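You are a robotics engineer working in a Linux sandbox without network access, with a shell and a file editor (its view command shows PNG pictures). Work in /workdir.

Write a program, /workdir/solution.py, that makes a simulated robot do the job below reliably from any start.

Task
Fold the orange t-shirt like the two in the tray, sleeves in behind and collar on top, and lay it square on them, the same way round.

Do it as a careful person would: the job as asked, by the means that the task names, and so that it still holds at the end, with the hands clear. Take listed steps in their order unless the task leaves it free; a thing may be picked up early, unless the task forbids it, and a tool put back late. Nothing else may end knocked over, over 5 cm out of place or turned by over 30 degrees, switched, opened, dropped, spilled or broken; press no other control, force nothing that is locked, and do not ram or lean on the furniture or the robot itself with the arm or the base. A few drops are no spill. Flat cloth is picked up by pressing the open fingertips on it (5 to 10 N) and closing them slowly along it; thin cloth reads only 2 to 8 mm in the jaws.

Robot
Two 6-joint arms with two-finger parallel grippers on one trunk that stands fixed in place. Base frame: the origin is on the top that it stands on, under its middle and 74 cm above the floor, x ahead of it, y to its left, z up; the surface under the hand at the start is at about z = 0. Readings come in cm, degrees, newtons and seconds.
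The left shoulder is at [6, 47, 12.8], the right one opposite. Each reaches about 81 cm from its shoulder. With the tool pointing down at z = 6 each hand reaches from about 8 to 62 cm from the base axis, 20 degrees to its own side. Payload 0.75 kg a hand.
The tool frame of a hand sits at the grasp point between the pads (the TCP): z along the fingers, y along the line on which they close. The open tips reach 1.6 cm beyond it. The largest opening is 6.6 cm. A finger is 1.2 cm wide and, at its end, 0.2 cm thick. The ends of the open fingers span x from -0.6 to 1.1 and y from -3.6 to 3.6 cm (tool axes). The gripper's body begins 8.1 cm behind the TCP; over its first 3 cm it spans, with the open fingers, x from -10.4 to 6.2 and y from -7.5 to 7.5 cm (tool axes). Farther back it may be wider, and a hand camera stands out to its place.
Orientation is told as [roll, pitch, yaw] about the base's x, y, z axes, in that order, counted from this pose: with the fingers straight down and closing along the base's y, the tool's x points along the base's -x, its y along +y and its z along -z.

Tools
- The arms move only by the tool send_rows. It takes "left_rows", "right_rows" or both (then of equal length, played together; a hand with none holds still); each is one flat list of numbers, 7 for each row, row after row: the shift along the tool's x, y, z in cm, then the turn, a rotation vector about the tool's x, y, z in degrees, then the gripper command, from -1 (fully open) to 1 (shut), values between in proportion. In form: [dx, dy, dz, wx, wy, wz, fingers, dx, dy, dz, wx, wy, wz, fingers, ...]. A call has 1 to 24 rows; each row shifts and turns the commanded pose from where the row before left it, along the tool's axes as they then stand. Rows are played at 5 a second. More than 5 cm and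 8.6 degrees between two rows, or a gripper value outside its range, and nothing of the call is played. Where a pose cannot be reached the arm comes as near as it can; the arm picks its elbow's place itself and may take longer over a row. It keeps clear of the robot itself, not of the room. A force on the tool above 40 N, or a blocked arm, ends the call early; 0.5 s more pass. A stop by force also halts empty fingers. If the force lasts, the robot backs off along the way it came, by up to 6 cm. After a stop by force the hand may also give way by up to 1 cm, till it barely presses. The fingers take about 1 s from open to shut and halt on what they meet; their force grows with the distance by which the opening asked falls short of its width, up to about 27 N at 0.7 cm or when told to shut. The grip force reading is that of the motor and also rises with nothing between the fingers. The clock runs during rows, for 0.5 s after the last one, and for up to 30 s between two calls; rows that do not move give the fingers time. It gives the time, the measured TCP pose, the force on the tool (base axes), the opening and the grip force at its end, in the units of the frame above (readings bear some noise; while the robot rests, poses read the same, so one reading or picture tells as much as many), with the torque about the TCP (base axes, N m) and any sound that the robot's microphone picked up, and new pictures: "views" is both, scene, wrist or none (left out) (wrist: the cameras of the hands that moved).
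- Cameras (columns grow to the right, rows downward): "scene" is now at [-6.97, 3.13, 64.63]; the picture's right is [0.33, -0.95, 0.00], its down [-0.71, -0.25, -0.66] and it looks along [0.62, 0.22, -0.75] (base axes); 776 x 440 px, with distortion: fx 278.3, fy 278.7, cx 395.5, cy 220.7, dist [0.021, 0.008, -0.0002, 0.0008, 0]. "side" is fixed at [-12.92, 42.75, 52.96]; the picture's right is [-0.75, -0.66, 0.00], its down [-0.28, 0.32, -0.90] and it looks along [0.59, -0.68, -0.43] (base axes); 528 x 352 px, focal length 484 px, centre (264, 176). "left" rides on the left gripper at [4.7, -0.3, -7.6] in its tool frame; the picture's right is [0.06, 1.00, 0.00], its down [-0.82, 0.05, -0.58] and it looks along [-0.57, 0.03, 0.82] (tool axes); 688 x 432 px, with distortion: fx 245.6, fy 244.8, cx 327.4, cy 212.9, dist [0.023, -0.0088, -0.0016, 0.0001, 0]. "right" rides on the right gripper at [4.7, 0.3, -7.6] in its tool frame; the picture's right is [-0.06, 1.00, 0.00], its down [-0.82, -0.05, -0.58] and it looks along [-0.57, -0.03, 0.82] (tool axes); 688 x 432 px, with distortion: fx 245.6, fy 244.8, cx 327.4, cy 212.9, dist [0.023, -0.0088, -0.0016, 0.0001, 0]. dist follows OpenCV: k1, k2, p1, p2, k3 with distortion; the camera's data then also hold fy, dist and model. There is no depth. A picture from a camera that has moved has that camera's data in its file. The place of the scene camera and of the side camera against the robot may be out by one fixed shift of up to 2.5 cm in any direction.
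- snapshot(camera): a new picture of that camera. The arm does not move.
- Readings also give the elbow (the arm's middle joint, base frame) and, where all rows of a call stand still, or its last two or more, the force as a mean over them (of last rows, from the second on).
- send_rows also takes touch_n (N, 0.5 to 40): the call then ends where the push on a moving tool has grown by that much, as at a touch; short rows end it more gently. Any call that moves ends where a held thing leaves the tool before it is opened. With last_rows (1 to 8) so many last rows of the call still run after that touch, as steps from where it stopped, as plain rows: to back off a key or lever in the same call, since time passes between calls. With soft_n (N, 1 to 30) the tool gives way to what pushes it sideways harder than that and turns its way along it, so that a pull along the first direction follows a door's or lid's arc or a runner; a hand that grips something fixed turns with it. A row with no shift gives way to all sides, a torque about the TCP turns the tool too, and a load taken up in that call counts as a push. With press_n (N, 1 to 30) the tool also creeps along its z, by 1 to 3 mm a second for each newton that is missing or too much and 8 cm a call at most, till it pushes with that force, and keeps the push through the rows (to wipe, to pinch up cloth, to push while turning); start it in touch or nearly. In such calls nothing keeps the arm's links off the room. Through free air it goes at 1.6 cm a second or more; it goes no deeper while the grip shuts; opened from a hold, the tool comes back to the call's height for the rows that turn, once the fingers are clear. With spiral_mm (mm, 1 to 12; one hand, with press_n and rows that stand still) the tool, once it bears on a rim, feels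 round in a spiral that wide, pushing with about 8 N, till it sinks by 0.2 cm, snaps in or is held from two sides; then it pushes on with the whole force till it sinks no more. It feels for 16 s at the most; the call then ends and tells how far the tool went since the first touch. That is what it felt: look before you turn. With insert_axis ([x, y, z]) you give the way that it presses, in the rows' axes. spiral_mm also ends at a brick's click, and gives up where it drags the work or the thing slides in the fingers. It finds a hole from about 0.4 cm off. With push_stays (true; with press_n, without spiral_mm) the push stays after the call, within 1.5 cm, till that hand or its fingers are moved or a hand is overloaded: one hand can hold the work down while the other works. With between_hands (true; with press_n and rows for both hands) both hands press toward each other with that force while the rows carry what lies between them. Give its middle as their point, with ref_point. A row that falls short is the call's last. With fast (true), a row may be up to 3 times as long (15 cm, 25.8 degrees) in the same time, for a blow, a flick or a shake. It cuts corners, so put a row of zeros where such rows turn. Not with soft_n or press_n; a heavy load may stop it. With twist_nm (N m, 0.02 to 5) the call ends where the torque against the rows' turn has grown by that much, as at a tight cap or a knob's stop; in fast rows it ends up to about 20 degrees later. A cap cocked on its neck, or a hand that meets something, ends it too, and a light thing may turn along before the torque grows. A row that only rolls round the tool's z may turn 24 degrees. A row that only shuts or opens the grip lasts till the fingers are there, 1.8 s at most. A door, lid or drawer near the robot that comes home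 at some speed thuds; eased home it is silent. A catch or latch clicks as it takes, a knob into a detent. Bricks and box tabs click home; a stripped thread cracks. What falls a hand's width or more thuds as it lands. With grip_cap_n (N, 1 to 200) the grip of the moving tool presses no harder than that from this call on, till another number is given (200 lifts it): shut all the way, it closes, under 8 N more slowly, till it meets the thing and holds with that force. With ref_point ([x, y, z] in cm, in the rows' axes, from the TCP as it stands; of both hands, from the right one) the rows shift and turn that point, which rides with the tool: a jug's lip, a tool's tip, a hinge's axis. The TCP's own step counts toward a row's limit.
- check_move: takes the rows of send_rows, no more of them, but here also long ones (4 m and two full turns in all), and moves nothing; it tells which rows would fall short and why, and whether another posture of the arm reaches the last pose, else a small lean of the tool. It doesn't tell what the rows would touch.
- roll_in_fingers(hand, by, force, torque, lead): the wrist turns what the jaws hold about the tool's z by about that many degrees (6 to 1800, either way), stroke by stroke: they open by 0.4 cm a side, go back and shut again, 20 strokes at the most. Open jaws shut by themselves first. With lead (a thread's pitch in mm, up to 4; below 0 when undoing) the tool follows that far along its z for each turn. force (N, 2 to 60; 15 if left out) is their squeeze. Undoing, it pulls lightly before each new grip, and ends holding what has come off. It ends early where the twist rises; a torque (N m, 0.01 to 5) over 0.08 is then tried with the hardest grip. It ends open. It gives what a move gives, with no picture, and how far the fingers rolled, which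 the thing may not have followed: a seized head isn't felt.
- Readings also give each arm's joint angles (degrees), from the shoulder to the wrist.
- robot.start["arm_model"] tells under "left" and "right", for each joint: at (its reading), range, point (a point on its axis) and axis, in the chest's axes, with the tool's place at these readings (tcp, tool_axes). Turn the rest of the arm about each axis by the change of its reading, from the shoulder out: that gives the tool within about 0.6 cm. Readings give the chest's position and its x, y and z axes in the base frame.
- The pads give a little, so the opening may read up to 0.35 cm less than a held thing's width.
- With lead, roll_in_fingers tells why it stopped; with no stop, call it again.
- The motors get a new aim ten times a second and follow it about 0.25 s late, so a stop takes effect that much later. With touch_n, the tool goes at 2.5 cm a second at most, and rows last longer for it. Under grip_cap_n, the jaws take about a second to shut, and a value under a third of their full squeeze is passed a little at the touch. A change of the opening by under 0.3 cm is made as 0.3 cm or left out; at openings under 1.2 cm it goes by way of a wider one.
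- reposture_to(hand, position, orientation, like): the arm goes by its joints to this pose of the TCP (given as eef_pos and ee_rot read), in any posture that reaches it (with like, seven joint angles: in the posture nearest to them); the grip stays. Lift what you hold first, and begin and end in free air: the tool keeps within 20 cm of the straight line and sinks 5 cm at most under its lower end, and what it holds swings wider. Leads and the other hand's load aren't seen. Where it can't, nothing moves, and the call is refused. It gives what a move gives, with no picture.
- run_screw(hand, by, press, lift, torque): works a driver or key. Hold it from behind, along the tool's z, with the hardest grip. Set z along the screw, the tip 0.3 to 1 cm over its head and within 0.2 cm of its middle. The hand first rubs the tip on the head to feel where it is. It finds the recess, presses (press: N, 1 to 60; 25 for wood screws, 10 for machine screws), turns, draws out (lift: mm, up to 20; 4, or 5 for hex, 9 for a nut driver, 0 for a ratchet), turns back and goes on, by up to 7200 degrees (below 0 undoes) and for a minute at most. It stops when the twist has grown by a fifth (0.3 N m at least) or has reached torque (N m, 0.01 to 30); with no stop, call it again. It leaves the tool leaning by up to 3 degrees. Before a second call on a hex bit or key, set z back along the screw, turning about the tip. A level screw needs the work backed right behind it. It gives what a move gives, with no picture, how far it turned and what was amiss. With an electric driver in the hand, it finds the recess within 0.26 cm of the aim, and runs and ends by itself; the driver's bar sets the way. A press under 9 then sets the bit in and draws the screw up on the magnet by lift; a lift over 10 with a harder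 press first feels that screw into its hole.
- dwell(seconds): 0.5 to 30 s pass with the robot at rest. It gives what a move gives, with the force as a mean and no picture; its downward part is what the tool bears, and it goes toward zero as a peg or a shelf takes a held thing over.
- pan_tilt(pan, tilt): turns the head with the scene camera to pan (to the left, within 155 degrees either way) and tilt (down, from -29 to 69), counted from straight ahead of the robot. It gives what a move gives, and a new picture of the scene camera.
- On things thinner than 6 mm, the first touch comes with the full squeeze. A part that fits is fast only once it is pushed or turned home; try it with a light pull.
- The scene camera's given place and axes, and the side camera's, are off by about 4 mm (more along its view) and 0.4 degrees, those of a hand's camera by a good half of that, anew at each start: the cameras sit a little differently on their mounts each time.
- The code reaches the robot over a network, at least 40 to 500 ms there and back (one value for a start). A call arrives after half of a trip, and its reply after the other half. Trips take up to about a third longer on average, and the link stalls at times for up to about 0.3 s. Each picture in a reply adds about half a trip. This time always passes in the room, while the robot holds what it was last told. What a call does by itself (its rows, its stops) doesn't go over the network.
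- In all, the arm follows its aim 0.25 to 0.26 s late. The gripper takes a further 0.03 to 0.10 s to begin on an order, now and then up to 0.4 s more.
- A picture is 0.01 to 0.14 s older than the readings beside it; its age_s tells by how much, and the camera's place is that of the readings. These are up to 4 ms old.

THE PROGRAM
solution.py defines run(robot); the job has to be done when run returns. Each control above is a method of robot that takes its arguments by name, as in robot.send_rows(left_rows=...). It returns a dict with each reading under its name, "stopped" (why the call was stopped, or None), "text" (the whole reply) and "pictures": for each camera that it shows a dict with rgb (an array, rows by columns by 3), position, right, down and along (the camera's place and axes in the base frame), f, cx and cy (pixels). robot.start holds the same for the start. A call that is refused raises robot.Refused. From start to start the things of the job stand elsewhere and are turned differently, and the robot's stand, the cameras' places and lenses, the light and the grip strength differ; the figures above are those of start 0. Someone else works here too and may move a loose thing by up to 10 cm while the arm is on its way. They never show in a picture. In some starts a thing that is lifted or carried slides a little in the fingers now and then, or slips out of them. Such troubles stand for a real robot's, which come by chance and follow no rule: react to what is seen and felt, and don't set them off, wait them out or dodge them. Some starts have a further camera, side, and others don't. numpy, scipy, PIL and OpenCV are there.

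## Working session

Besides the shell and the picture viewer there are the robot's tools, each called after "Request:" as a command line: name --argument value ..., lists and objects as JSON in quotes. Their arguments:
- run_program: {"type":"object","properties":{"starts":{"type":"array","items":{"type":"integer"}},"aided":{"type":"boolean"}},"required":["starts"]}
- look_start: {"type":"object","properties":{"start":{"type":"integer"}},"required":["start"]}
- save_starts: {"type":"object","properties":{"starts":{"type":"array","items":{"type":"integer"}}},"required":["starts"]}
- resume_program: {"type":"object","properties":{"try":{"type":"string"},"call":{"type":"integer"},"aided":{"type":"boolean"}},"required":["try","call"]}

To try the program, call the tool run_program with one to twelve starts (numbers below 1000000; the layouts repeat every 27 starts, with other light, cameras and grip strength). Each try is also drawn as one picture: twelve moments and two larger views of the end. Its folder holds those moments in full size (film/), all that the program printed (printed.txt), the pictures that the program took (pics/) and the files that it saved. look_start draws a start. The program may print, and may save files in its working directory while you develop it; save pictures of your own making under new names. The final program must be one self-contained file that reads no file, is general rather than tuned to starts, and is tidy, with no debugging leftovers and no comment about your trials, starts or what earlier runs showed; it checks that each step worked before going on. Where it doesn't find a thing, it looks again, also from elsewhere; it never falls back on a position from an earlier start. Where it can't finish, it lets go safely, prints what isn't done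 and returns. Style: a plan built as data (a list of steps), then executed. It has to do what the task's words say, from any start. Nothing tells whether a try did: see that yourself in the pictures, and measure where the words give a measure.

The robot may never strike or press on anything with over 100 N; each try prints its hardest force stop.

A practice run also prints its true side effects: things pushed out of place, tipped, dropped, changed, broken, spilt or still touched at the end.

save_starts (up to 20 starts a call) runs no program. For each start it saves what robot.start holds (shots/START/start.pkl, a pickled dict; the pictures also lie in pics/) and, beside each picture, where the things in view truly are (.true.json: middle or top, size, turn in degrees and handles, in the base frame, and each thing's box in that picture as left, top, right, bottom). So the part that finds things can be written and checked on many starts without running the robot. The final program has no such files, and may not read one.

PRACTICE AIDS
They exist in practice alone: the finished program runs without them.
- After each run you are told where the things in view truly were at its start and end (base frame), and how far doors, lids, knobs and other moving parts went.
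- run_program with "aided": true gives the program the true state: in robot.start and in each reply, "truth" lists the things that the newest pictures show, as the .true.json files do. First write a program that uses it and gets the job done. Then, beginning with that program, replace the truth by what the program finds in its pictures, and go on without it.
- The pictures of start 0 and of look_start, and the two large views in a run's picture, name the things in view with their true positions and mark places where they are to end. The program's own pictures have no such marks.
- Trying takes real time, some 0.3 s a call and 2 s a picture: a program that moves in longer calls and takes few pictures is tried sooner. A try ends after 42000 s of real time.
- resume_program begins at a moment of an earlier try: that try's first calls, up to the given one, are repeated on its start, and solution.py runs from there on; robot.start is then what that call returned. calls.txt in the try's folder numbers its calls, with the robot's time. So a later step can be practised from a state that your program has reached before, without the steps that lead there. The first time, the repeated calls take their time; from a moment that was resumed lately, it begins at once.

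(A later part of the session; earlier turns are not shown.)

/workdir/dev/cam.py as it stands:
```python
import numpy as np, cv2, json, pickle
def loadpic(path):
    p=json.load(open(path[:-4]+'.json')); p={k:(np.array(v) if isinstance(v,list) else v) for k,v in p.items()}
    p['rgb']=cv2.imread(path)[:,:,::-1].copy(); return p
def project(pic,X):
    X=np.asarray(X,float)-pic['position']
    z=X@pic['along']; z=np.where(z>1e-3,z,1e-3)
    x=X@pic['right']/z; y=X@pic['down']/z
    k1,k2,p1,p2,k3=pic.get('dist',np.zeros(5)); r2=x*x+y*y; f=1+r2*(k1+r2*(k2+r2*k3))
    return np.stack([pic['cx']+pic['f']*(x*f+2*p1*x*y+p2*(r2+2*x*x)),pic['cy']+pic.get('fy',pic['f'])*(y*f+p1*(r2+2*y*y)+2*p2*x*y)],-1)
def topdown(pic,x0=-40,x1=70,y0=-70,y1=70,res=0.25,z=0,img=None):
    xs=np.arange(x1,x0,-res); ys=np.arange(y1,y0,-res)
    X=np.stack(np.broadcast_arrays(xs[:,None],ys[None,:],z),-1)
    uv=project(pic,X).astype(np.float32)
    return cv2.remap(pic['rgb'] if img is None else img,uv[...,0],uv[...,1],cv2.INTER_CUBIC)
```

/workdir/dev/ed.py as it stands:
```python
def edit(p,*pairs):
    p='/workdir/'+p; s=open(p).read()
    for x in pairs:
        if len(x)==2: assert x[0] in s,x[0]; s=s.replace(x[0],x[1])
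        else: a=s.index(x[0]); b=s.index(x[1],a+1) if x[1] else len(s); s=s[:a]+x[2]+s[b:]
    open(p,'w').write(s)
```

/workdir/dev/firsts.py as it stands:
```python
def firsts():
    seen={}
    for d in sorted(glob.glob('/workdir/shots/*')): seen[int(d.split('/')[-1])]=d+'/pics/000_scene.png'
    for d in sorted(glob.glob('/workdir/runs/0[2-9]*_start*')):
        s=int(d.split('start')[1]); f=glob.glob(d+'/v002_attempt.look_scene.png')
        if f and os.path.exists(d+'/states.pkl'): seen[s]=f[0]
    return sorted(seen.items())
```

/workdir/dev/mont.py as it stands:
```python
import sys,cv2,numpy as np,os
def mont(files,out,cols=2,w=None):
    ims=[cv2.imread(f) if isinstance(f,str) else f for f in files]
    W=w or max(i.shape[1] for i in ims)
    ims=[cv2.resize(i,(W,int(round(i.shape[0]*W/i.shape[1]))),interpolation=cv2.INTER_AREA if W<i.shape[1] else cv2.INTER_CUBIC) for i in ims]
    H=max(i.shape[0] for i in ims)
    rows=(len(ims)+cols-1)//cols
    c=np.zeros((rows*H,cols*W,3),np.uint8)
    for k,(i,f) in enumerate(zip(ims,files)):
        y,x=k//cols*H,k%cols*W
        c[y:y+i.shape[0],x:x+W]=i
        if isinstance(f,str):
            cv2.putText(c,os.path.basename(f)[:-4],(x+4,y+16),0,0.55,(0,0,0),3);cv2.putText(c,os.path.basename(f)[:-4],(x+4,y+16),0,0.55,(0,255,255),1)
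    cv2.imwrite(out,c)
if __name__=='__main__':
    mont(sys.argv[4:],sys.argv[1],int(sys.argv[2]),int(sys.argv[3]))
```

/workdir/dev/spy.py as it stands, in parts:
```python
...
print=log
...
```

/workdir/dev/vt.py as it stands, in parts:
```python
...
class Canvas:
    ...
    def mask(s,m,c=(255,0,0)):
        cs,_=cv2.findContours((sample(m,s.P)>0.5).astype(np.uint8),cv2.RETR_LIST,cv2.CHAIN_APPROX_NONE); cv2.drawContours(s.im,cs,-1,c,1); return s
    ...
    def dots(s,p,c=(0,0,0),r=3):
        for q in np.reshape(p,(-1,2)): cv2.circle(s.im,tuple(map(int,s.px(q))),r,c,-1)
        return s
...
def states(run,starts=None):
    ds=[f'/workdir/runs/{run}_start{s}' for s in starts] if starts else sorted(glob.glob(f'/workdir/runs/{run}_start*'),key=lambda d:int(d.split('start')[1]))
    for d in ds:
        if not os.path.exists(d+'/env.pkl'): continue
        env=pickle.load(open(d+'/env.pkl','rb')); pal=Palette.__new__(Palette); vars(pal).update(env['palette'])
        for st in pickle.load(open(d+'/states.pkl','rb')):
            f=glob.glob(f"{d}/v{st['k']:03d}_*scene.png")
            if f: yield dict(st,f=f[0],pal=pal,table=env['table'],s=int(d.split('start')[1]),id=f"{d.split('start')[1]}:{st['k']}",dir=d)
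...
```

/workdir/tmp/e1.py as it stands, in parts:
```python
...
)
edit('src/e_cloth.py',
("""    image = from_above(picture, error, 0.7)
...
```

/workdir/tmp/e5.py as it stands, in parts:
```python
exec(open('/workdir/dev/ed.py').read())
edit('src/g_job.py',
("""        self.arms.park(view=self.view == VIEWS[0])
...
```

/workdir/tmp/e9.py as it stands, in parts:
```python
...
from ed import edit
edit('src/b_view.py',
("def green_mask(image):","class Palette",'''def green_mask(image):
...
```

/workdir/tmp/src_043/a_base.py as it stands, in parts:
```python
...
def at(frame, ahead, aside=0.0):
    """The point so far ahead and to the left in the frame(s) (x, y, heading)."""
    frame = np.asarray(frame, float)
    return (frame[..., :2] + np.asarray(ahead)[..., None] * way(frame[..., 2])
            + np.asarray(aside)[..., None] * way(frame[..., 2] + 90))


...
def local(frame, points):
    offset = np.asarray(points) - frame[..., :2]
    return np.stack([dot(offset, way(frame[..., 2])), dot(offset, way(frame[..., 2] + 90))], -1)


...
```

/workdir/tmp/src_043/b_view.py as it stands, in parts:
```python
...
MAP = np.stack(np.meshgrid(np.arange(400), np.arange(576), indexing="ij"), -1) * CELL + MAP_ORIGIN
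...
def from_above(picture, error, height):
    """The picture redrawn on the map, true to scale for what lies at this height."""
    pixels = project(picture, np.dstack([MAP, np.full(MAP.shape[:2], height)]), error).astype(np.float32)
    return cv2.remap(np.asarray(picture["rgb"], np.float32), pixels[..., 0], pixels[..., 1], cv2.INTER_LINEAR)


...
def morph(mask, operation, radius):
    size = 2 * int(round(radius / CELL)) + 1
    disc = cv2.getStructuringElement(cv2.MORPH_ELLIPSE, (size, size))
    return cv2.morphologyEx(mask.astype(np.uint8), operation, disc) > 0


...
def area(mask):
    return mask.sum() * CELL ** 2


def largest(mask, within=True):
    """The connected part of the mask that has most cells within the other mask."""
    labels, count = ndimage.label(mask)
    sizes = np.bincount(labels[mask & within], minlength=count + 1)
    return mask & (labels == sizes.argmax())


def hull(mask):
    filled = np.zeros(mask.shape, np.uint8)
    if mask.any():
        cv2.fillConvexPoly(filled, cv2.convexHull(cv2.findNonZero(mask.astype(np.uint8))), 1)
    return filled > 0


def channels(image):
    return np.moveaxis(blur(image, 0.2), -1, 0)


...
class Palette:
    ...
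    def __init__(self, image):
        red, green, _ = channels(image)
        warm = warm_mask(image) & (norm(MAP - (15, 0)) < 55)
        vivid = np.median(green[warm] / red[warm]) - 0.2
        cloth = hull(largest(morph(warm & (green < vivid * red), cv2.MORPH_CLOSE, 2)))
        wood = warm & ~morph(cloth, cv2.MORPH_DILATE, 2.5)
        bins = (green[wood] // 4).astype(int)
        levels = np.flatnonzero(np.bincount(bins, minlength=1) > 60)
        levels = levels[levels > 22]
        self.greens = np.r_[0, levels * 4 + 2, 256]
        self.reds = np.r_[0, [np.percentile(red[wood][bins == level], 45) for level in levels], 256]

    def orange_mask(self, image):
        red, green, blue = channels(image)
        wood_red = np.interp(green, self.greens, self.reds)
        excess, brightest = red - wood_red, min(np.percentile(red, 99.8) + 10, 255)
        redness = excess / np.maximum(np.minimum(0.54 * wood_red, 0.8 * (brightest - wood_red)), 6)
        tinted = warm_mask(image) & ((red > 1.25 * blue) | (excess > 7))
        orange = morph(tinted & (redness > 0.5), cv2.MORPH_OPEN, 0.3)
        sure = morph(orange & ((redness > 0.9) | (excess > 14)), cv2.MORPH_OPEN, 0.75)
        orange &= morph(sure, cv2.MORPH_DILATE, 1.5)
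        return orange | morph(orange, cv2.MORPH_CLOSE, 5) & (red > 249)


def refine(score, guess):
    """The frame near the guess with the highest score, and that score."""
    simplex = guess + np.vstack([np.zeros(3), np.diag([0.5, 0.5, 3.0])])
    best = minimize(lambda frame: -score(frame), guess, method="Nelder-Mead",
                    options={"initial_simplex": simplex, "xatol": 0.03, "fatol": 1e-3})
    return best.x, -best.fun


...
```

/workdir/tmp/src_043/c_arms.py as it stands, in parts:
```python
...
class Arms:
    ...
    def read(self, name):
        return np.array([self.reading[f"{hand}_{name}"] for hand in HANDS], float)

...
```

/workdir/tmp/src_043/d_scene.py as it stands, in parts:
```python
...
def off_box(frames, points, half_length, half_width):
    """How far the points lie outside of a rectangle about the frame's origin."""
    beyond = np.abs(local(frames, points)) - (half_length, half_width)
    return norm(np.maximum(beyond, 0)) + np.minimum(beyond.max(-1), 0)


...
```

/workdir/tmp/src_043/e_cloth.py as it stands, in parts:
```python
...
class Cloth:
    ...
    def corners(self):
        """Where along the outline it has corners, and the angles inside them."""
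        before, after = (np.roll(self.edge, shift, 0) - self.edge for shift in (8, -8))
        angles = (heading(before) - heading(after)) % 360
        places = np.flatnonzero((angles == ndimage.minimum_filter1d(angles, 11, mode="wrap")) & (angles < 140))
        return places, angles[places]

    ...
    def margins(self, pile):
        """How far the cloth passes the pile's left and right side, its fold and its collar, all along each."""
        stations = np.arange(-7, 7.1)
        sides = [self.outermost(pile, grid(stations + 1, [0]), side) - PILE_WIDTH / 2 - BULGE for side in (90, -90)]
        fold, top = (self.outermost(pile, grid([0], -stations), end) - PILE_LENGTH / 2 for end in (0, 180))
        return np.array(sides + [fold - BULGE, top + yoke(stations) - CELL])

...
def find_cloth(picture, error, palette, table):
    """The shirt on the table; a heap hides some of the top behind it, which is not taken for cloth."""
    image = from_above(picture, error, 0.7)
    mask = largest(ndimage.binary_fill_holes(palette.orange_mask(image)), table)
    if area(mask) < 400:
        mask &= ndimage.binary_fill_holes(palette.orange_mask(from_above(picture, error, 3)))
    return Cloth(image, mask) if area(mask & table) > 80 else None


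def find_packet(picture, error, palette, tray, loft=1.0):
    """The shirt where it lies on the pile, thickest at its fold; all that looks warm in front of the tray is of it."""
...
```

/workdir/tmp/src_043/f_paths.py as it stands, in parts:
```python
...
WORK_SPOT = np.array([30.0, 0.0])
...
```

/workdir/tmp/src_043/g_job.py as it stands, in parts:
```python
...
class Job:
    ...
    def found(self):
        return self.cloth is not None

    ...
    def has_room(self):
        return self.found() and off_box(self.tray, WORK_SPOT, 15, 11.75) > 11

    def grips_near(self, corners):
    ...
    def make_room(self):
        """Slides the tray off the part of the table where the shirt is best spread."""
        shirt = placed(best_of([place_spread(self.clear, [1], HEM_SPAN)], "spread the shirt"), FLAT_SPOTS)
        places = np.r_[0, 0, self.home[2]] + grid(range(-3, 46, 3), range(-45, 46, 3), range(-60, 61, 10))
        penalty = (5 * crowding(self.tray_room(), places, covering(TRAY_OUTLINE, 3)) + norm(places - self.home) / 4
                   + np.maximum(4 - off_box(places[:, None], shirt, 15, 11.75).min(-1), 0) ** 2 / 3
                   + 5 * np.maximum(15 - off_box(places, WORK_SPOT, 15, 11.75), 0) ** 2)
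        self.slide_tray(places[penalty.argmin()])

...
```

View /workdir/tmp/m.png

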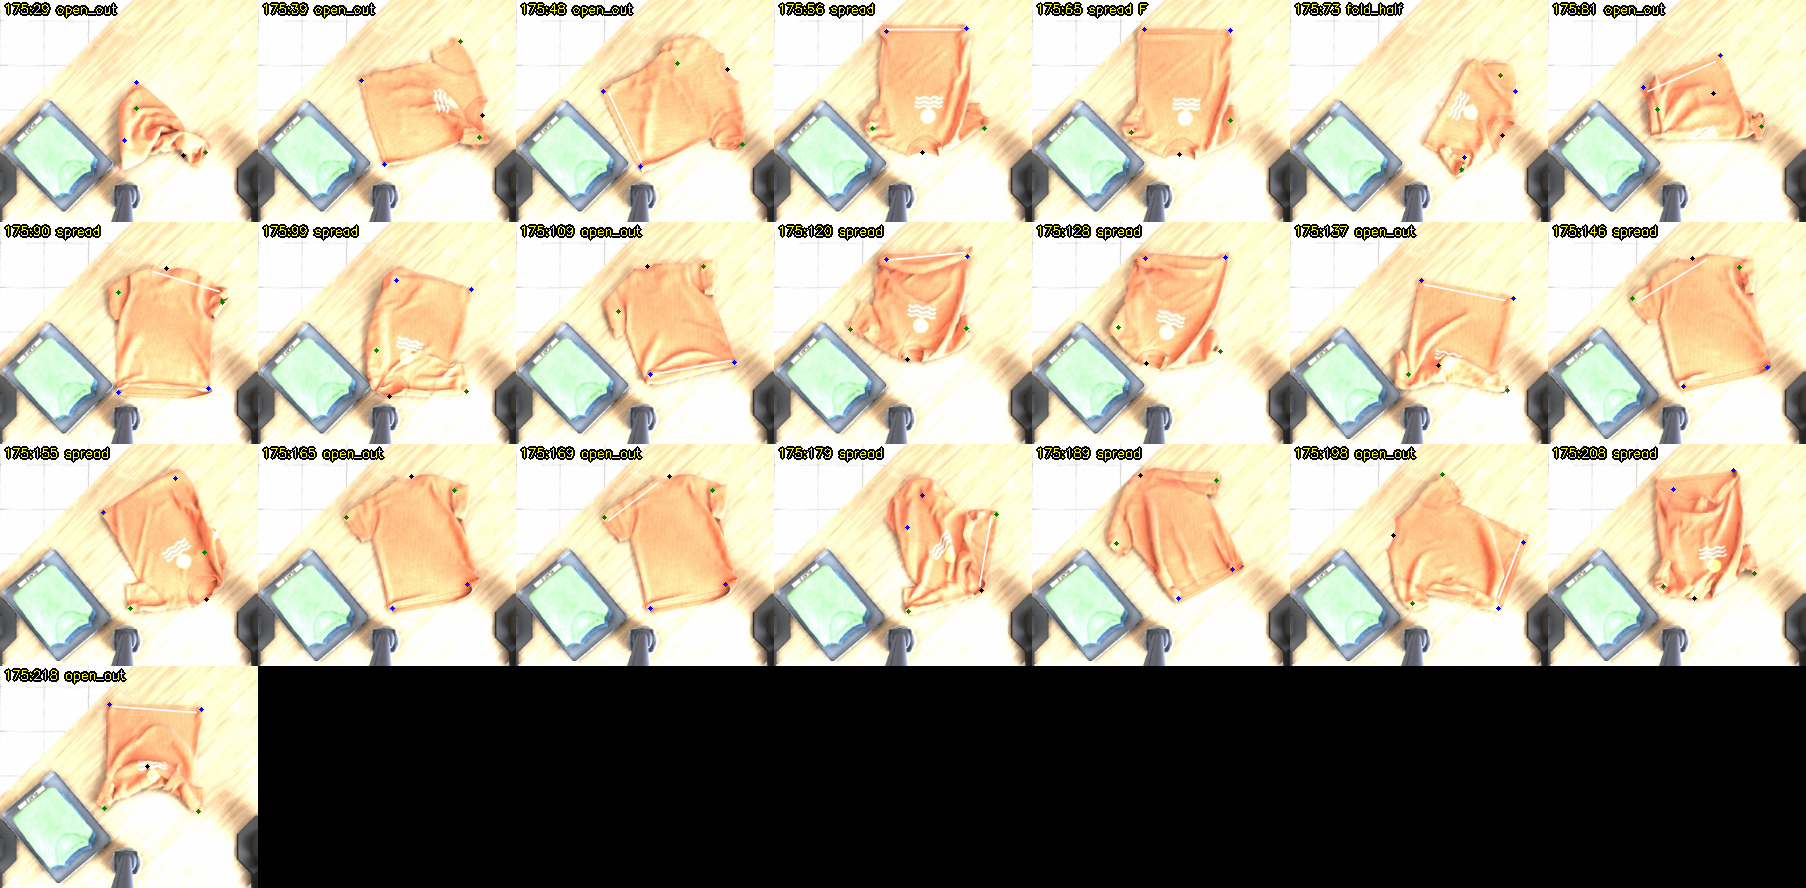

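```bash
cd /workdir; cat > tmp/masks.py <<'E'
exec(open('/workdir/dev/vt.py').read())
ims=[]
for st in states(sys.argv[1],sys.argv[2:3]):
    if st['k'] not in map(int,sys.argv[3:]): continue
    p=loadpic(st['f']); im=from_above(p,st['error'],.7); c=find_cloth(p,st['error'],st['pal'],st['table'])
    cv=Canvas(im,2,64,-40,24,6,st['id']).mask(c.mask); pl,an=c.corners(); cv.dots(c.edge[pl]); ims.append(cv.im)
mont(ims,'/workdir/tmp/m.png',4)
print(np.c_[st['pal'].greens,st['pal'].reds].T.round())
E
python3 dev/look0.py; python3 tmp/masks.py 043 175 39 65 73 90 146 155 165 208
```

```text
228 6 [(175, 13, 254), (93, 12, 254), (22, 22, 248), (32, 5, 239), (205, 16, 236), (19, 19, 236), (54, 0, 236), (90, 9, 235), (218, 2, 233), (254, 11, 229), (11, 11, 228), (326, 2, 226), (5, 5, 226), (108, 0, 226), (24, 24, 225), (55, 1, 225), (17, 17, 224), (225, 9, 223), (105, 24, 222), (0, 0, 222)] [(np.float32(149.43555), 351), (np.float32(152.96973), 347), (np.float32(153.61426), 3), (np.float32(156.30078), 10)]
[[  0. 130. 142. 146. 150. 154. 158. 162. 166. 170. 174. 178. 182. 186.
  190. 194. 198. 202. 206. 210. 214. 218. 222. 226. 230. 234. 238. 242.
  246. 250. 254. 256.]
 [  0. 149. 162. 165. 174. 180. 188. 194. 198. 204. 210. 214. 218. 221.
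  226. 229. 233. 237. 241. 244. 248. 250. 252. 253. 253. 253. 253. 254.
  254. 254. 255. 256.]]
```

View /workdir/tmp/m.png

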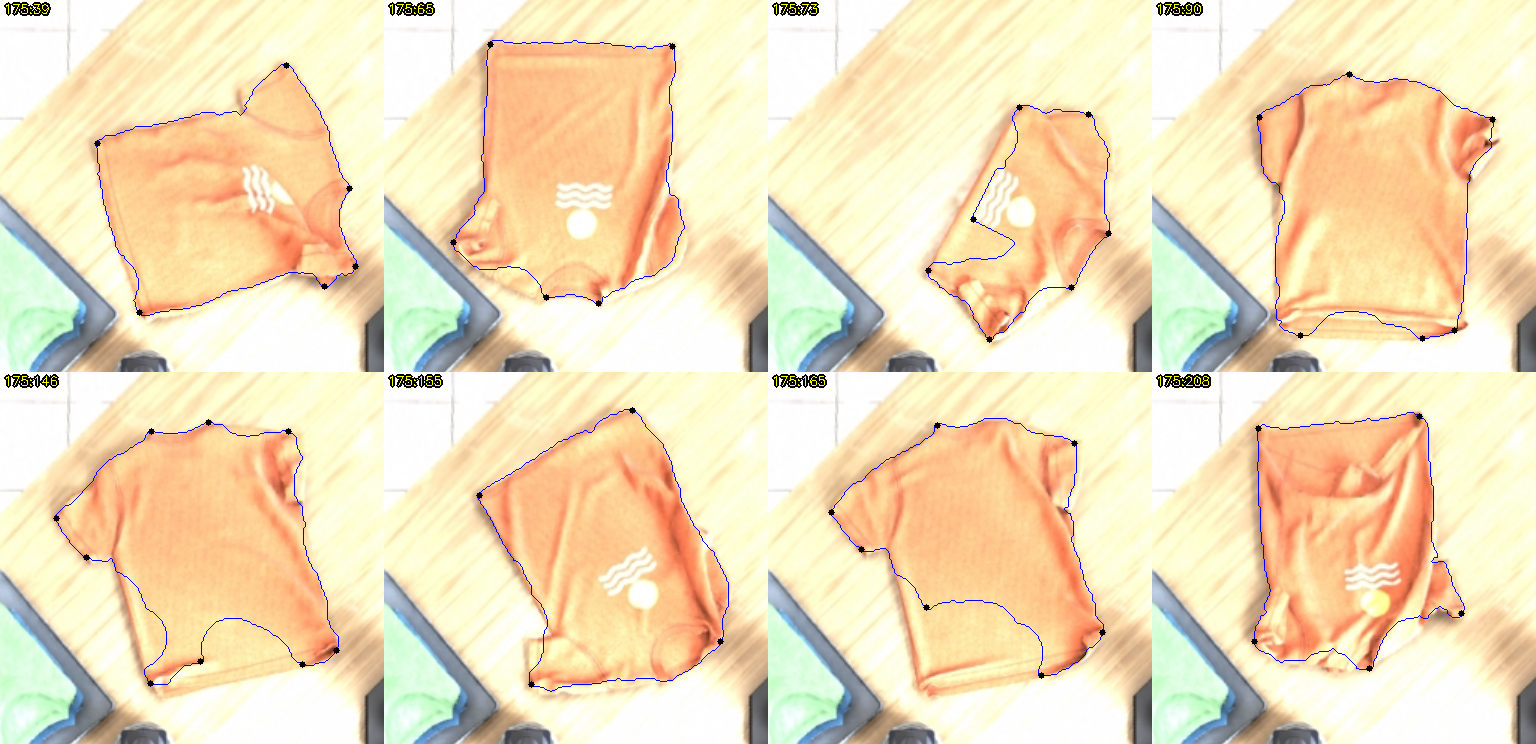

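```bash
cd /workdir; cat > tmp/e6.py <<'E'
exec(open('/workdir/dev/ed.py').read())
edit('src/b_view.py',
("""for level in levels], 256]
""","""for level in levels], 256]
        self.bare = np.zeros(green.shape)
"""),
("""        return orange | morph(orange, cv2.MORPH_CLOSE, 5) & (red > 249)
""","""        return orange | morph(orange, cv2.MORPH_CLOSE, 5) & (red > 249)

    def shirt_mask(self, image, table):
        \"\"\"The orange patch on the table; in a glare also what has less green than the bare top has shown there.\"\"\"
        red, green, _ = channels(image)
        paled = morph((red > 249) & (green < self.bare - 20), cv2.MORPH_OPEN, 0.3)
        mask = largest(ndimage.binary_fill_holes(self.orange_mask(image) | paled), table)
        self.bare = np.maximum(self.bare, green * ~hull(mask))
        return mask
"""))
edit('src/e_cloth.py',
("    mask = largest(ndimage.binary_fill_holes(palette.orange_mask(image)), table)\n","    mask = palette.shirt_mask(image, table)\n"))
edit('dev/vt.py',("vars(pal).update(env['palette'])","vars(pal).update(env['palette']); pal.bare=np.zeros(MAP.shape[:2])"))
E
python3 tmp/e6.py; cat > tmp/masks.py <<'E'
exec(open('/workdir/dev/vt.py').read())
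ims=[]
for run in sys.argv[1:]:
  for st in states(run):
    if st.get('on_pile') or 'area' not in st: continue
    p=loadpic(st['f']); im=from_above(p,st['error'],.7); old=largest(ndimage.binary_fill_holes(st['pal'].orange_mask(im)),st['table']); new=st['pal'].shirt_mask(im,st['table'])
    d=area(morph(new^old,cv2.MORPH_OPEN,0.25))
    if d>4:
        cv=Canvas(im,-2,64,-40,34,3.2,st['id']+f' {d:.0f}').mask(old,(0,0,255)).mask(new); ims.append((d,cv.im))
print(len(ims)); mont([i for d,i in ims][:56],'/workdir/tmp/m.png',8)
E
python3 tmp/masks.py 042 043
```

```text
44
```

View /workdir/tmp/m.png

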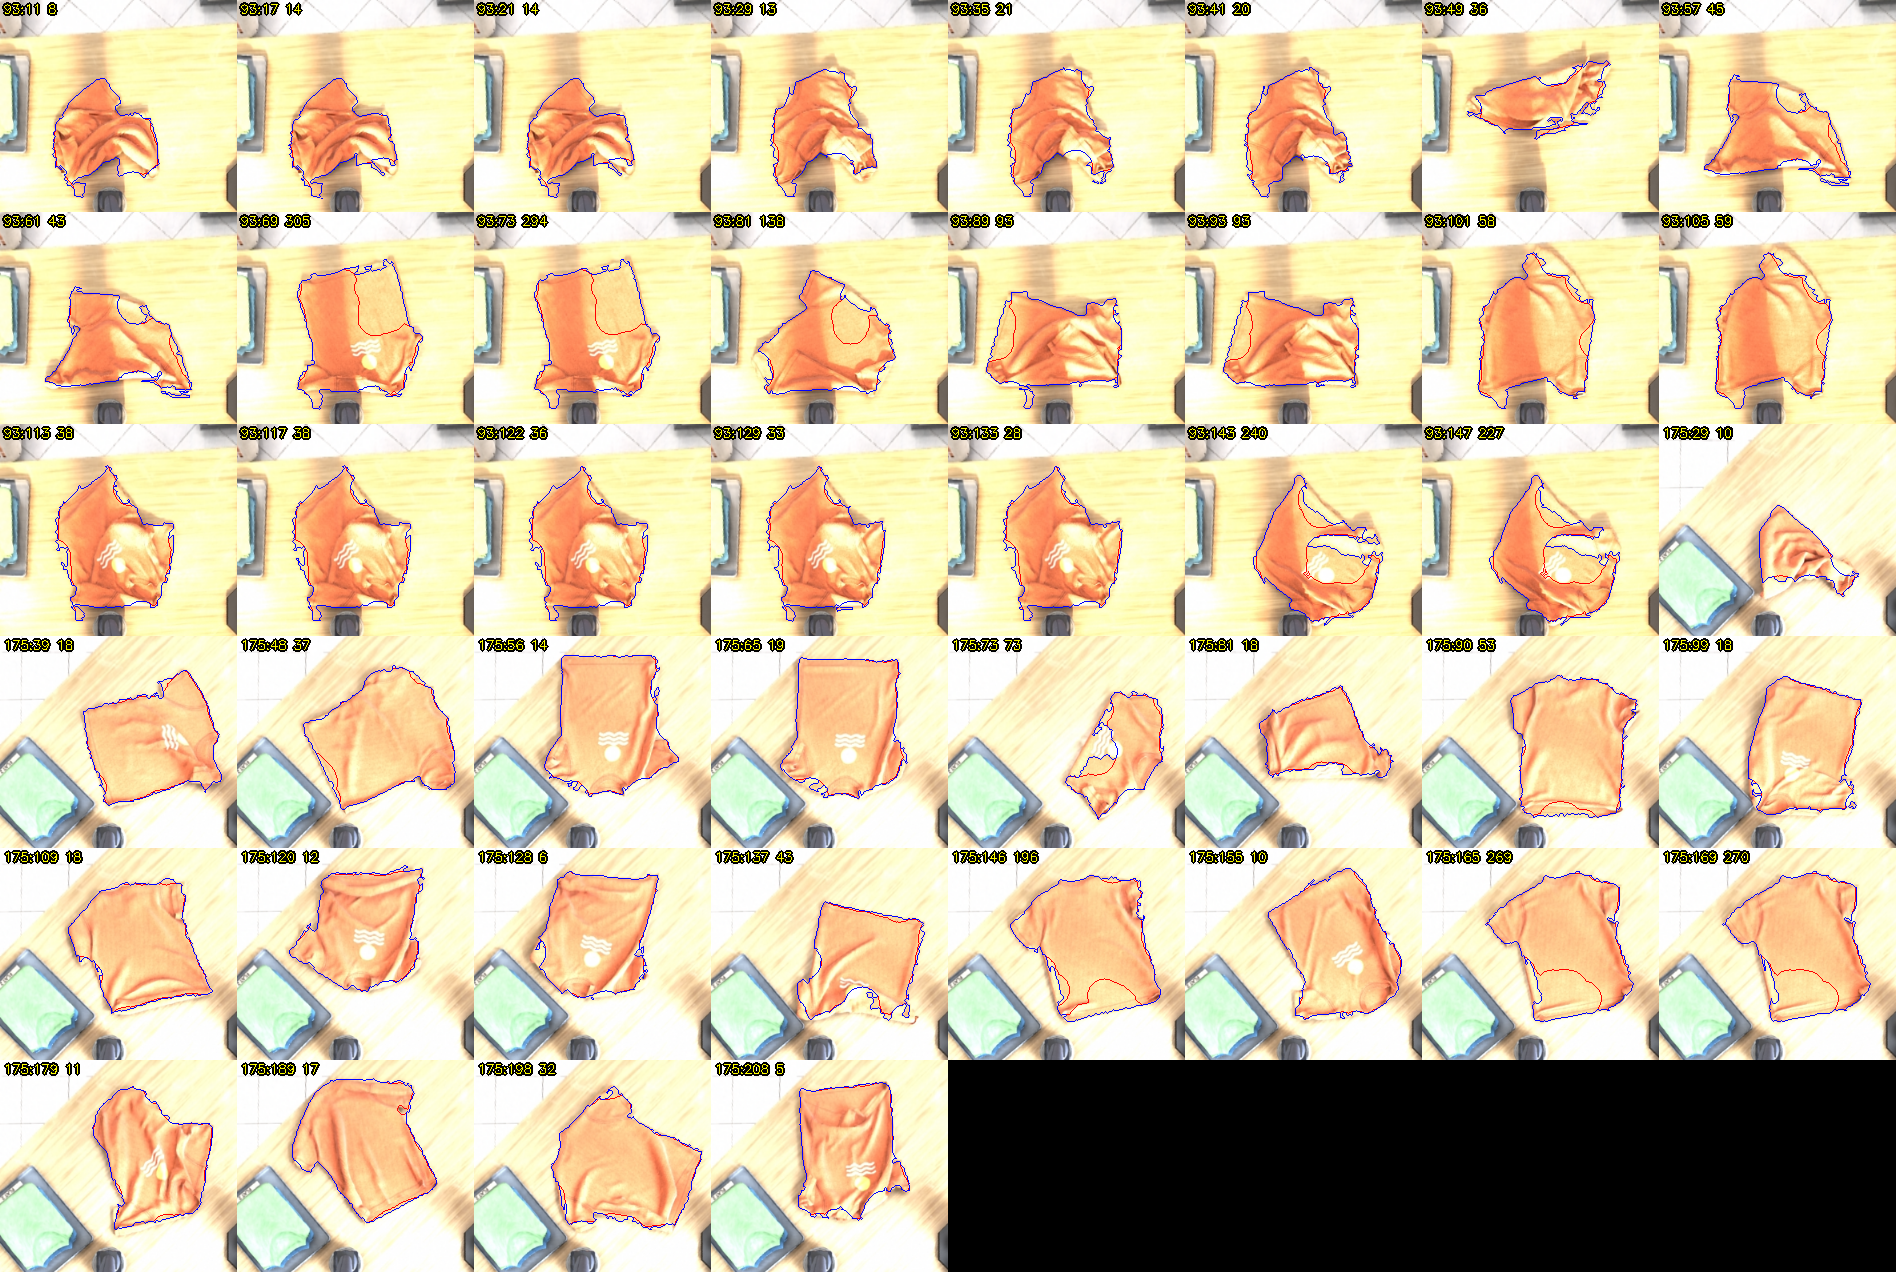

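```bash
cd /workdir; cat > tmp/e7.py <<'E'
exec(open('/workdir/dev/ed.py').read())
edit('src/b_view.py',
("    def orange_mask(self, image):","    def orange_mask(self, image, paled=False):"),
("        orange &= morph(sure, cv2.MORPH_DILATE, 1.5)\n","        orange = paled | orange & morph(sure, cv2.MORPH_DILATE, 1.5)\n"),
("(green < self.bare - 20), cv2.MORPH_OPEN, 0.3)","(green < self.bare - 20), cv2.MORPH_OPEN, 0.75)"),
("self.orange_mask(image) | paled)","self.orange_mask(image, paled))"))
edit('src/g_job.py',
("        return self.found() and off_box(self.tray, WORK_SPOT, 15, 11.75) > 11\n","        return self.found() and all(off_box(self.tray, [WORK_SPOT, (12, 0)], 15, 11.75) > (11, 7))\n"),
("+ 5 * np.maximum(15 - off_box(places, WORK_SPOT, 15, 11.75), 0) ** 2)","+ 5 * np.maximum(15 - off_box(places, WORK_SPOT, 15, 11.75), 0) ** 2\n                   + 5 * np.maximum(9.5 - off_box(places, (12, 0), 15, 11.75), 0) ** 2)"))
E
python3 tmp/e7.py; cat > tmp/vfit.py <<'E'
exec(open('/workdir/dev/vt.py').read())
np.set_printoptions(precision=1,suppress=True,sign=' ',floatmode='fixed',linewidth=200)
R=[]
for run in ('034','038','042','043'):
  for st in states(run):
    if st.get('halved'): L=st['halved'][1]
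    if st['act']!='fold_sides' or not st.get('on_pile'): continue
    fs=[f for f in sorted(glob.glob(st['dir']+'/v*lay_square*scene.png')) if st['k0']<int(os.path.basename(f)[1:4])<st['k']]
    log=open(st['dir']+'/log.txt').read().split('\n'); i=[n for n,l in enumerate(log) if l.startswith(f"{st['k']} ")][0]
    lay=[l for l in log[:i] if l.startswith('LAY')]
    o,g=st['truth']['orange t-shirt'],st['truth']['folded green t-shirt']
    if not fs or not lay or 'corners' not in o: continue
    side,collar=map(int,lay[-1].split()[1:3]); far=int(side!=collar)
    B=np.r_[at(st['tray'],*st['pile_in_tray'][:2]),st['tray'][2]+st['pile_in_tray'][2]]; P=np.r_[g['centre'][:2],g['yaw']-90]
    m=find_packet(loadpic(fs[-1]),st['error'],st['pal'],st['tray'],loft=1.8).margins(B); m2=find_packet(loadpic(st['f']),st['error'],st['pal'],st['tray']).margins(B)
    c=local(P,np.array(o['corners'])[:,:2]); v=np.sort(c[:,0])
    row=[side,collar,L,np.median(m[2,7*far:][:8]),np.median(m[3,7*far:][:8]),np.median(m2[2]),np.median(m2[3]),v[2:].mean()-11.45,v[3]-11.45,-10.3-local(P,o['neck'][:2])[0],local(P,o['centre'][:2])[0],local(P,B[:2])[0],o['top_z']]
    R.append(row); print(f"{st['id']:8s}",np.array(row))
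R=np.array(R); pickle.dump(R,open('/workdir/tmp/vfit.pkl','wb'))
print('side collar L | layfold laytop | finfold fintop | truefold max truetop | centre pileerr topz'); print(R.mean(0),R.std(0))
np.set_printoptions(precision=2)
y=(R[:,7]-R[:,9])/2
for cols in ([],[3],[4],[3,4],[2,4],[2,3,4],[0,1,3,4],[0,1,2,3,4],[5,6]):
    A=np.c_[np.ones(len(R)),R[:,cols]]; w=np.linalg.lstsq(A,y,rcond=None)[0]; print(cols,w,(y-A@w).std().round(2))
E
python3 tmp/vfit.py
```

```text
81:55    [-1.0 -1.0 22.7 -0.0 -0.0 -1.1  0.2 -2.3 -1.6  0.4  0.4 -0.3  8.7]
82:64    [-1.0 -1.0 22.8 -0.1  0.2 -1.5  0.7 -1.8 -1.4  0.9 -0.1 -0.3  8.1]
83:56    [-1.0 -1.0 23.3  1.0  1.1  0.4  1.4 -0.6 -0.3  1.4  0.7 -0.3  8.2]
85:70    [-1.0 -1.0 22.9 -0.4  0.7 -1.4  1.3 -1.9 -1.7  1.0 -0.4 -0.1  7.9]
86:61    [ 1.0  1.0 22.5 -0.5 -0.5  0.1 -0.7 -0.2  0.2 -1.1  2.0  0.4  8.2]
87:56    [-1.0 -1.0 23.1 -1.3  0.4 -1.5  1.1 -1.7 -0.9  1.4 -0.1 -0.2  8.2]
88:63    [-1.0 -1.0 22.5 -0.0  0.6 -1.1  0.7 -1.8 -1.2  0.7  0.1 -0.1  7.8]
89:55    [-1.0 -1.0 22.6 -0.9  0.7 -1.3  0.6 -2.1 -1.7  0.7 -0.1 -0.2  8.1]
90:52    [ 1.0  1.0 23.1 -0.7 -0.1  0.2 -0.4 -0.4 -0.0 -0.9  1.5  0.3  7.9]
91:91    [ 1.0  1.0 22.6 -1.0  0.3 -0.3 -0.1 -0.9 -0.5 -0.7  1.3  0.2  7.9]
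94:68    [-1.0 -1.0 24.0  0.3  1.4 -0.6  1.7 -0.9 -0.3  1.6  0.5  0.0  7.7]
95:55    [-1.0 -1.0 22.8 -1.1  0.8 -1.4  1.1 -1.3 -1.3  1.2 -0.3  0.1  8.1]
96:51    [ 1.0  1.0 22.5 -0.3  0.0  0.1 -0.0  0.3  0.4 -0.5  1.9  0.3  8.0]
98:58    [-1.0 -1.0 23.2  0.2  0.2 -0.6  0.5 -1.1 -0.4  0.7  0.1 -0.3  7.5]
100:80   [ 1.0 -1.0 22.8 -2.4  2.1 -2.1  2.4 -1.9 -0.3  1.8 -1.0  0.1  7.7]
101:81   [-1.0 -1.0 23.3  1.7 -0.0  0.6 -0.3 -0.3  0.3 -0.2  1.6 -0.3  8.4]
103:55   [-1.0 -1.0 22.8 -0.3  0.7 -1.6  0.7 -2.7 -1.0  0.5  0.0  0.0  8.1]
103:146  [ 1.0 -1.0 22.4 -1.3  0.8 -1.8  0.4 -1.8 -1.5  0.3 -0.1 -0.0  7.7]
104:59   [ 1.0  1.0 22.9 -1.1 -0.3 -0.0 -0.3 -0.9 -0.3 -0.9  1.5  0.2  8.5]
104:211  [ 1.0 -1.0 23.2 -4.3  3.6 -3.8  3.6 -4.0 -3.9  2.9 -2.5 -0.2  7.6]
105:99   [ 1.0 -1.0 23.2 -2.4  2.6 -2.1  2.9 -2.2 -0.7  2.0 -1.0 -0.1  7.2]
106:68   [-1.0  1.0 23.1  1.2 -0.8  1.0 -1.1  1.0  1.1 -1.9  2.3  0.2  7.9]
106:189  [ 1.0 -1.0 23.1 -0.9  1.1 -0.5  0.1 -1.4 -0.8  1.0  0.8 -0.2  7.9]
107:89   [ 1.0  1.0 23.1 -3.1  1.3 -2.8  1.8 -2.9 -2.5  1.9 -1.1  0.1  8.8]
107:168  [-1.0 -1.0 22.7  1.6 -0.2  0.6 -0.4  1.0  2.2 -1.6  3.4  0.4  8.0]
121:113  [-1.0 -1.0 21.8 -0.6  0.0 -0.9  0.2 -1.0 -0.5 -0.0  0.9  0.2  7.9]
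22:56    [-1.0 -1.0 23.2  0.1  0.6 -0.0  1.1 -1.0 -0.4  1.4  0.1 -0.5  7.6]
108:54   [-1.0 -1.0 23.5 -0.3 -0.1 -1.3  0.1 -2.3 -2.3 -0.0  0.4 -0.3  8.4]
110:68   [-1.0 -1.0 23.0 -0.1  0.3 -0.4  0.2  0.0  0.6  0.2  0.9 -0.2  7.8]
112:58   [-1.0 -1.0 22.1 -1.0  0.5 -1.5  0.9 -1.4 -1.1  0.6 -0.2  0.1  7.6]
113:64   [ 1.0  1.0 22.8  0.3 -0.1  0.1 -0.0 -0.2  0.0 -0.3  1.7  0.3  8.4]
115:64   [-1.0 -1.0 22.6 -0.9  0.2 -1.4  0.5 -1.5 -1.4  0.7  0.1  0.0  7.7]
127:55   [-1.0 -1.0 22.8  0.7  0.2 -0.5  0.4 -0.7 -0.5  0.2  0.6 -0.1  8.3]
131:64   [ 1.0  1.0 22.6 -0.5  0.6 -1.1  1.5 -1.9 -0.7  1.0  0.3  0.2  7.9]
132:51   [-1.0 -1.0 23.5  2.1 -0.3  0.4 -0.2 -0.3  0.6 -0.3  1.3 -0.0  8.3]
132:166  [ 1.0 -1.0 22.9 -2.4  1.1 -1.9  1.6 -2.3 -1.3  1.2  0.0 -0.0  7.7]
134:116  [-1.0  1.0 22.7 -0.9  0.4 -0.3 -0.5 -0.3 -0.2 -1.7  1.3  0.3  8.6]
141:113  [ 1.0 -1.0 23.7 -1.1 -0.0 -0.9  0.7 -0.9 -0.1  0.8  0.9 -0.1  8.4]
143:116  [ 1.0 -1.0 24.0 -1.0  0.5 -1.5  1.2 -1.9 -1.5  1.1  0.2  0.0  8.2]
144:66   [ 1.0  1.0 23.6  0.1 -0.4 -0.1  0.3 -0.6 -0.0 -0.3  1.4  0.5  7.4]
145:80   [ 1.0  1.0 22.7  0.1  0.1 -0.0  0.2 -0.3 -0.2 -0.3  1.4  0.1  7.5]
146:67   [-1.0 -1.0 22.5 -0.1  0.4 -0.5  0.4 -1.3 -0.7  0.6 -0.0 -0.4  7.6]
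147:61   [-1.0 -1.0 22.1 -1.1  0.9 -1.6  0.9 -2.0 -1.5  1.1 -0.5  0.0  8.4]
148:84   [-1.0 -1.0 24.2  1.4  0.5  1.2  0.8  0.5  0.7  1.0  1.4 -0.1  7.8]
148:171  [-1.0 -1.0 23.4  1.1 -0.2  0.9 -0.2  0.7  2.0 -0.6  2.3  0.4  7.8]
161:88   [ 1.0  1.0 23.1  0.2  0.9 -0.3  1.7 -1.3 -0.8  1.7  0.7  0.2  8.4]
161:191  [ 1.0 -1.0 23.0  2.0  0.2  1.4  0.3  0.8  1.6 -0.2  2.3  0.4  7.7]
165:105  [-1.0 -1.0 22.6 -0.9  1.0 -1.3  1.0 -1.4 -1.1  0.8  0.0  0.1  7.3]
188:77   [ 1.0  1.0 23.1  1.6 -0.3  1.1  0.1  1.2  1.7 -0.4  2.6  0.1  7.3]
192:88   [-1.0 -1.0 22.6  0.1  0.7 -0.5  0.5 -0.3 -0.3  0.5  0.8 -0.2  7.6]
side collar L | layfold laytop | finfold fintop | truefold max truetop | centre pileerr topz
[-0.2 -0.4 23.0 -0.4  0.5 -0.7  0.6 -1.1 -0.5  0.4  0.6  0.0  8.0] [ 1.0  0.9  0.5  1.3  0.8  1.1  0.9  1.1  1.1  1.0  1.1  0.2  0.4]
[] [-0.74] 0.97
[3] [-0.55  0.55] 0.68
[4] [-0.26 -0.98] 0.61
[3, 4] [-0.31  0.26 -0.69] 0.55
[2, 4] [-0.81  0.02 -0.98] 0.61
[2, 3, 4] [ 3.24 -0.15  0.29 -0.66] 0.55
[0, 1, 3, 4] [-0.24  0.04  0.27  0.35 -0.50] 0.5
[0, 1, 2, 3, 4] [ 4.36  0.07  0.25 -0.20  0.39 -0.47] 0.49
[5, 6] [-0.08  0.49 -0.52] 0.33
```

```bash
cd /workdir; sed -i "s/,o\['top_z'\]\]/,o['top_z'],-local(B,np.array(loadpic(st['f'])['position'][:2]))[0]\/60]/; s/for cols in .*/for cols in ([3,4],[1,3,4],[3,4,13],[5,6],[5,6,13]):/" tmp/vfit.py; python3 tmp/vfit.py | tail -5
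```

```text
[3, 4] [-0.31  0.26 -0.69] 0.55
[1, 3, 4] [-0.25  0.29  0.34 -0.49] 0.5
[3, 4, 13] [-0.17  0.26 -0.46 -0.86] 0.43
[5, 6] [-0.08  0.49 -0.52] 0.33
[5, 6, 13] [-0.03  0.40 -0.49 -0.46] 0.28
```

```bash
cd /workdir; cat > tmp/first.py <<'E'
exec(open('/workdir/dev/vt.py').read())
import re
np.set_printoptions(precision=1,suppress=True,sign=' ',floatmode='fixed',linewidth=200)
R=[]
for run in ('042','043'):
  for st in states(run):
    if st['act']!='fold_sides' or not st.get('on_pile'): continue
    fs=[f for f in sorted(glob.glob(st['dir']+'/v*lay_square*scene.png')) if st['k0']<int(os.path.basename(f)[1:4])<st['k']]
    log=open(st['dir']+'/log.txt').read().split('\n')
    B=np.r_[at(st['tray'],*st['pile_in_tray'][:2]),st['tray'][2]+st['pile_in_tray'][2]]
    for n,f in enumerate(fs):
        k=int(os.path.basename(f)[1:4]); i=[n for n,l in enumerate(log) if l.startswith(f"{k} ")][0]
        if not log[i+1].startswith('LAY'): continue
        v=list(map(float,re.findall(r'-?[\d.]+',log[i+1]))); side,collar=v[:2]; far=int(side!=collar); p=loadpic(f)
        m=find_packet(p,st['error'],st['pal'],st['tray'],loft=1.8).margins(B); t=-local(B,np.array(p['position'][:2]))[0]/60
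        R.append([n,n==len(fs)-1,*v,0.15+0.3*np.median(m[2,7*far:][:8])-0.55*np.median(m[3,7*far:][:8])-0.9*t])
R=np.array(R)
for s,c in ((-1,-1),(1,-1),(1,1),(-1,1)):
    for nm,sel in (('first',R[:,0]==0),('last ',R[:,1]==1)):
        Q=R[sel&(R[:,2]==s)&(R[:,3]==c)]; print(s,c,nm,len(Q),'aim,miss',Q[:,4:].mean(0),'sd',Q[:,4:].std(0))
D=np.array([b-a for a,b in zip(R,R[1:]) if b[0]==a[0]+1]); np.set_printoptions(precision=2)
for j in (7,8,9,10): A=np.c_[D[:,4:7],np.ones(len(D))]; w=np.linalg.lstsq(A,D[:,j],rcond=None)[0]; print(j,w,(D[:,j]-A@w).std())
E
python3 tmp/first.py
```

```text
-1 -1 first 13 aim,miss [ 0.0  0.0  0.0 -0.6 -0.4  0.4 -0.1] sd [ 0.0  0.0  0.0  0.5  0.3  0.7  0.4]
-1 -1 last  13 aim,miss [ 0.5  2.6 -0.1 -0.1 -0.2 -0.1 -0.5] sd [ 0.9  2.0  0.4  0.4  0.2  0.3  0.6]
1 -1 first 4 aim,miss [ 0.0  0.0  0.0 -0.1 -1.0  1.2  0.5] sd [ 0.0  0.0  0.0  0.9  0.2  1.3  0.7]
1 -1 last  4 aim,miss [ 0.7  6.7 -0.6  0.1  0.1 -0.1 -0.6] sd [ 0.4  1.4  0.4  0.2  0.4  0.5  1.1]
1 1 first 6 aim,miss [ 0.0  0.0  0.0 -0.9 -0.2  0.2  0.7] sd [ 0.0  0.0  0.0  1.2  0.6  1.0  0.8]
1 1 last  6 aim,miss [ 0.8  1.2 -0.4  0.5 -0.2 -0.0  0.4] sd [ 1.2  2.7  0.8  0.2  0.2  0.4  0.5]
-1 1 first 1 aim,miss [ 0.0  0.0  0.0 -2.1  0.7  1.5  1.1] sd [ 0.0  0.0  0.0  0.0  0.0  0.0  0.0]
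-1 1 last  1 aim,miss [ 2.3 -3.0 -0.9 -0.1  0.4 -0.3 -0.3] sd [ 0.0  0.0  0.0  0.0  0.0  0.0  0.0]
7 [ 1.02 -0.06  0.26  0.21] 0.5207744155476897
8 [-0.01  0.13  0.20  0.00] 0.2681218345322409
9 [ 0.04  0.00  1.55 -0.08] 0.4792608441363126
10 [-0.04 -0.00  1.11 -0.09] 0.39335794995634993
```

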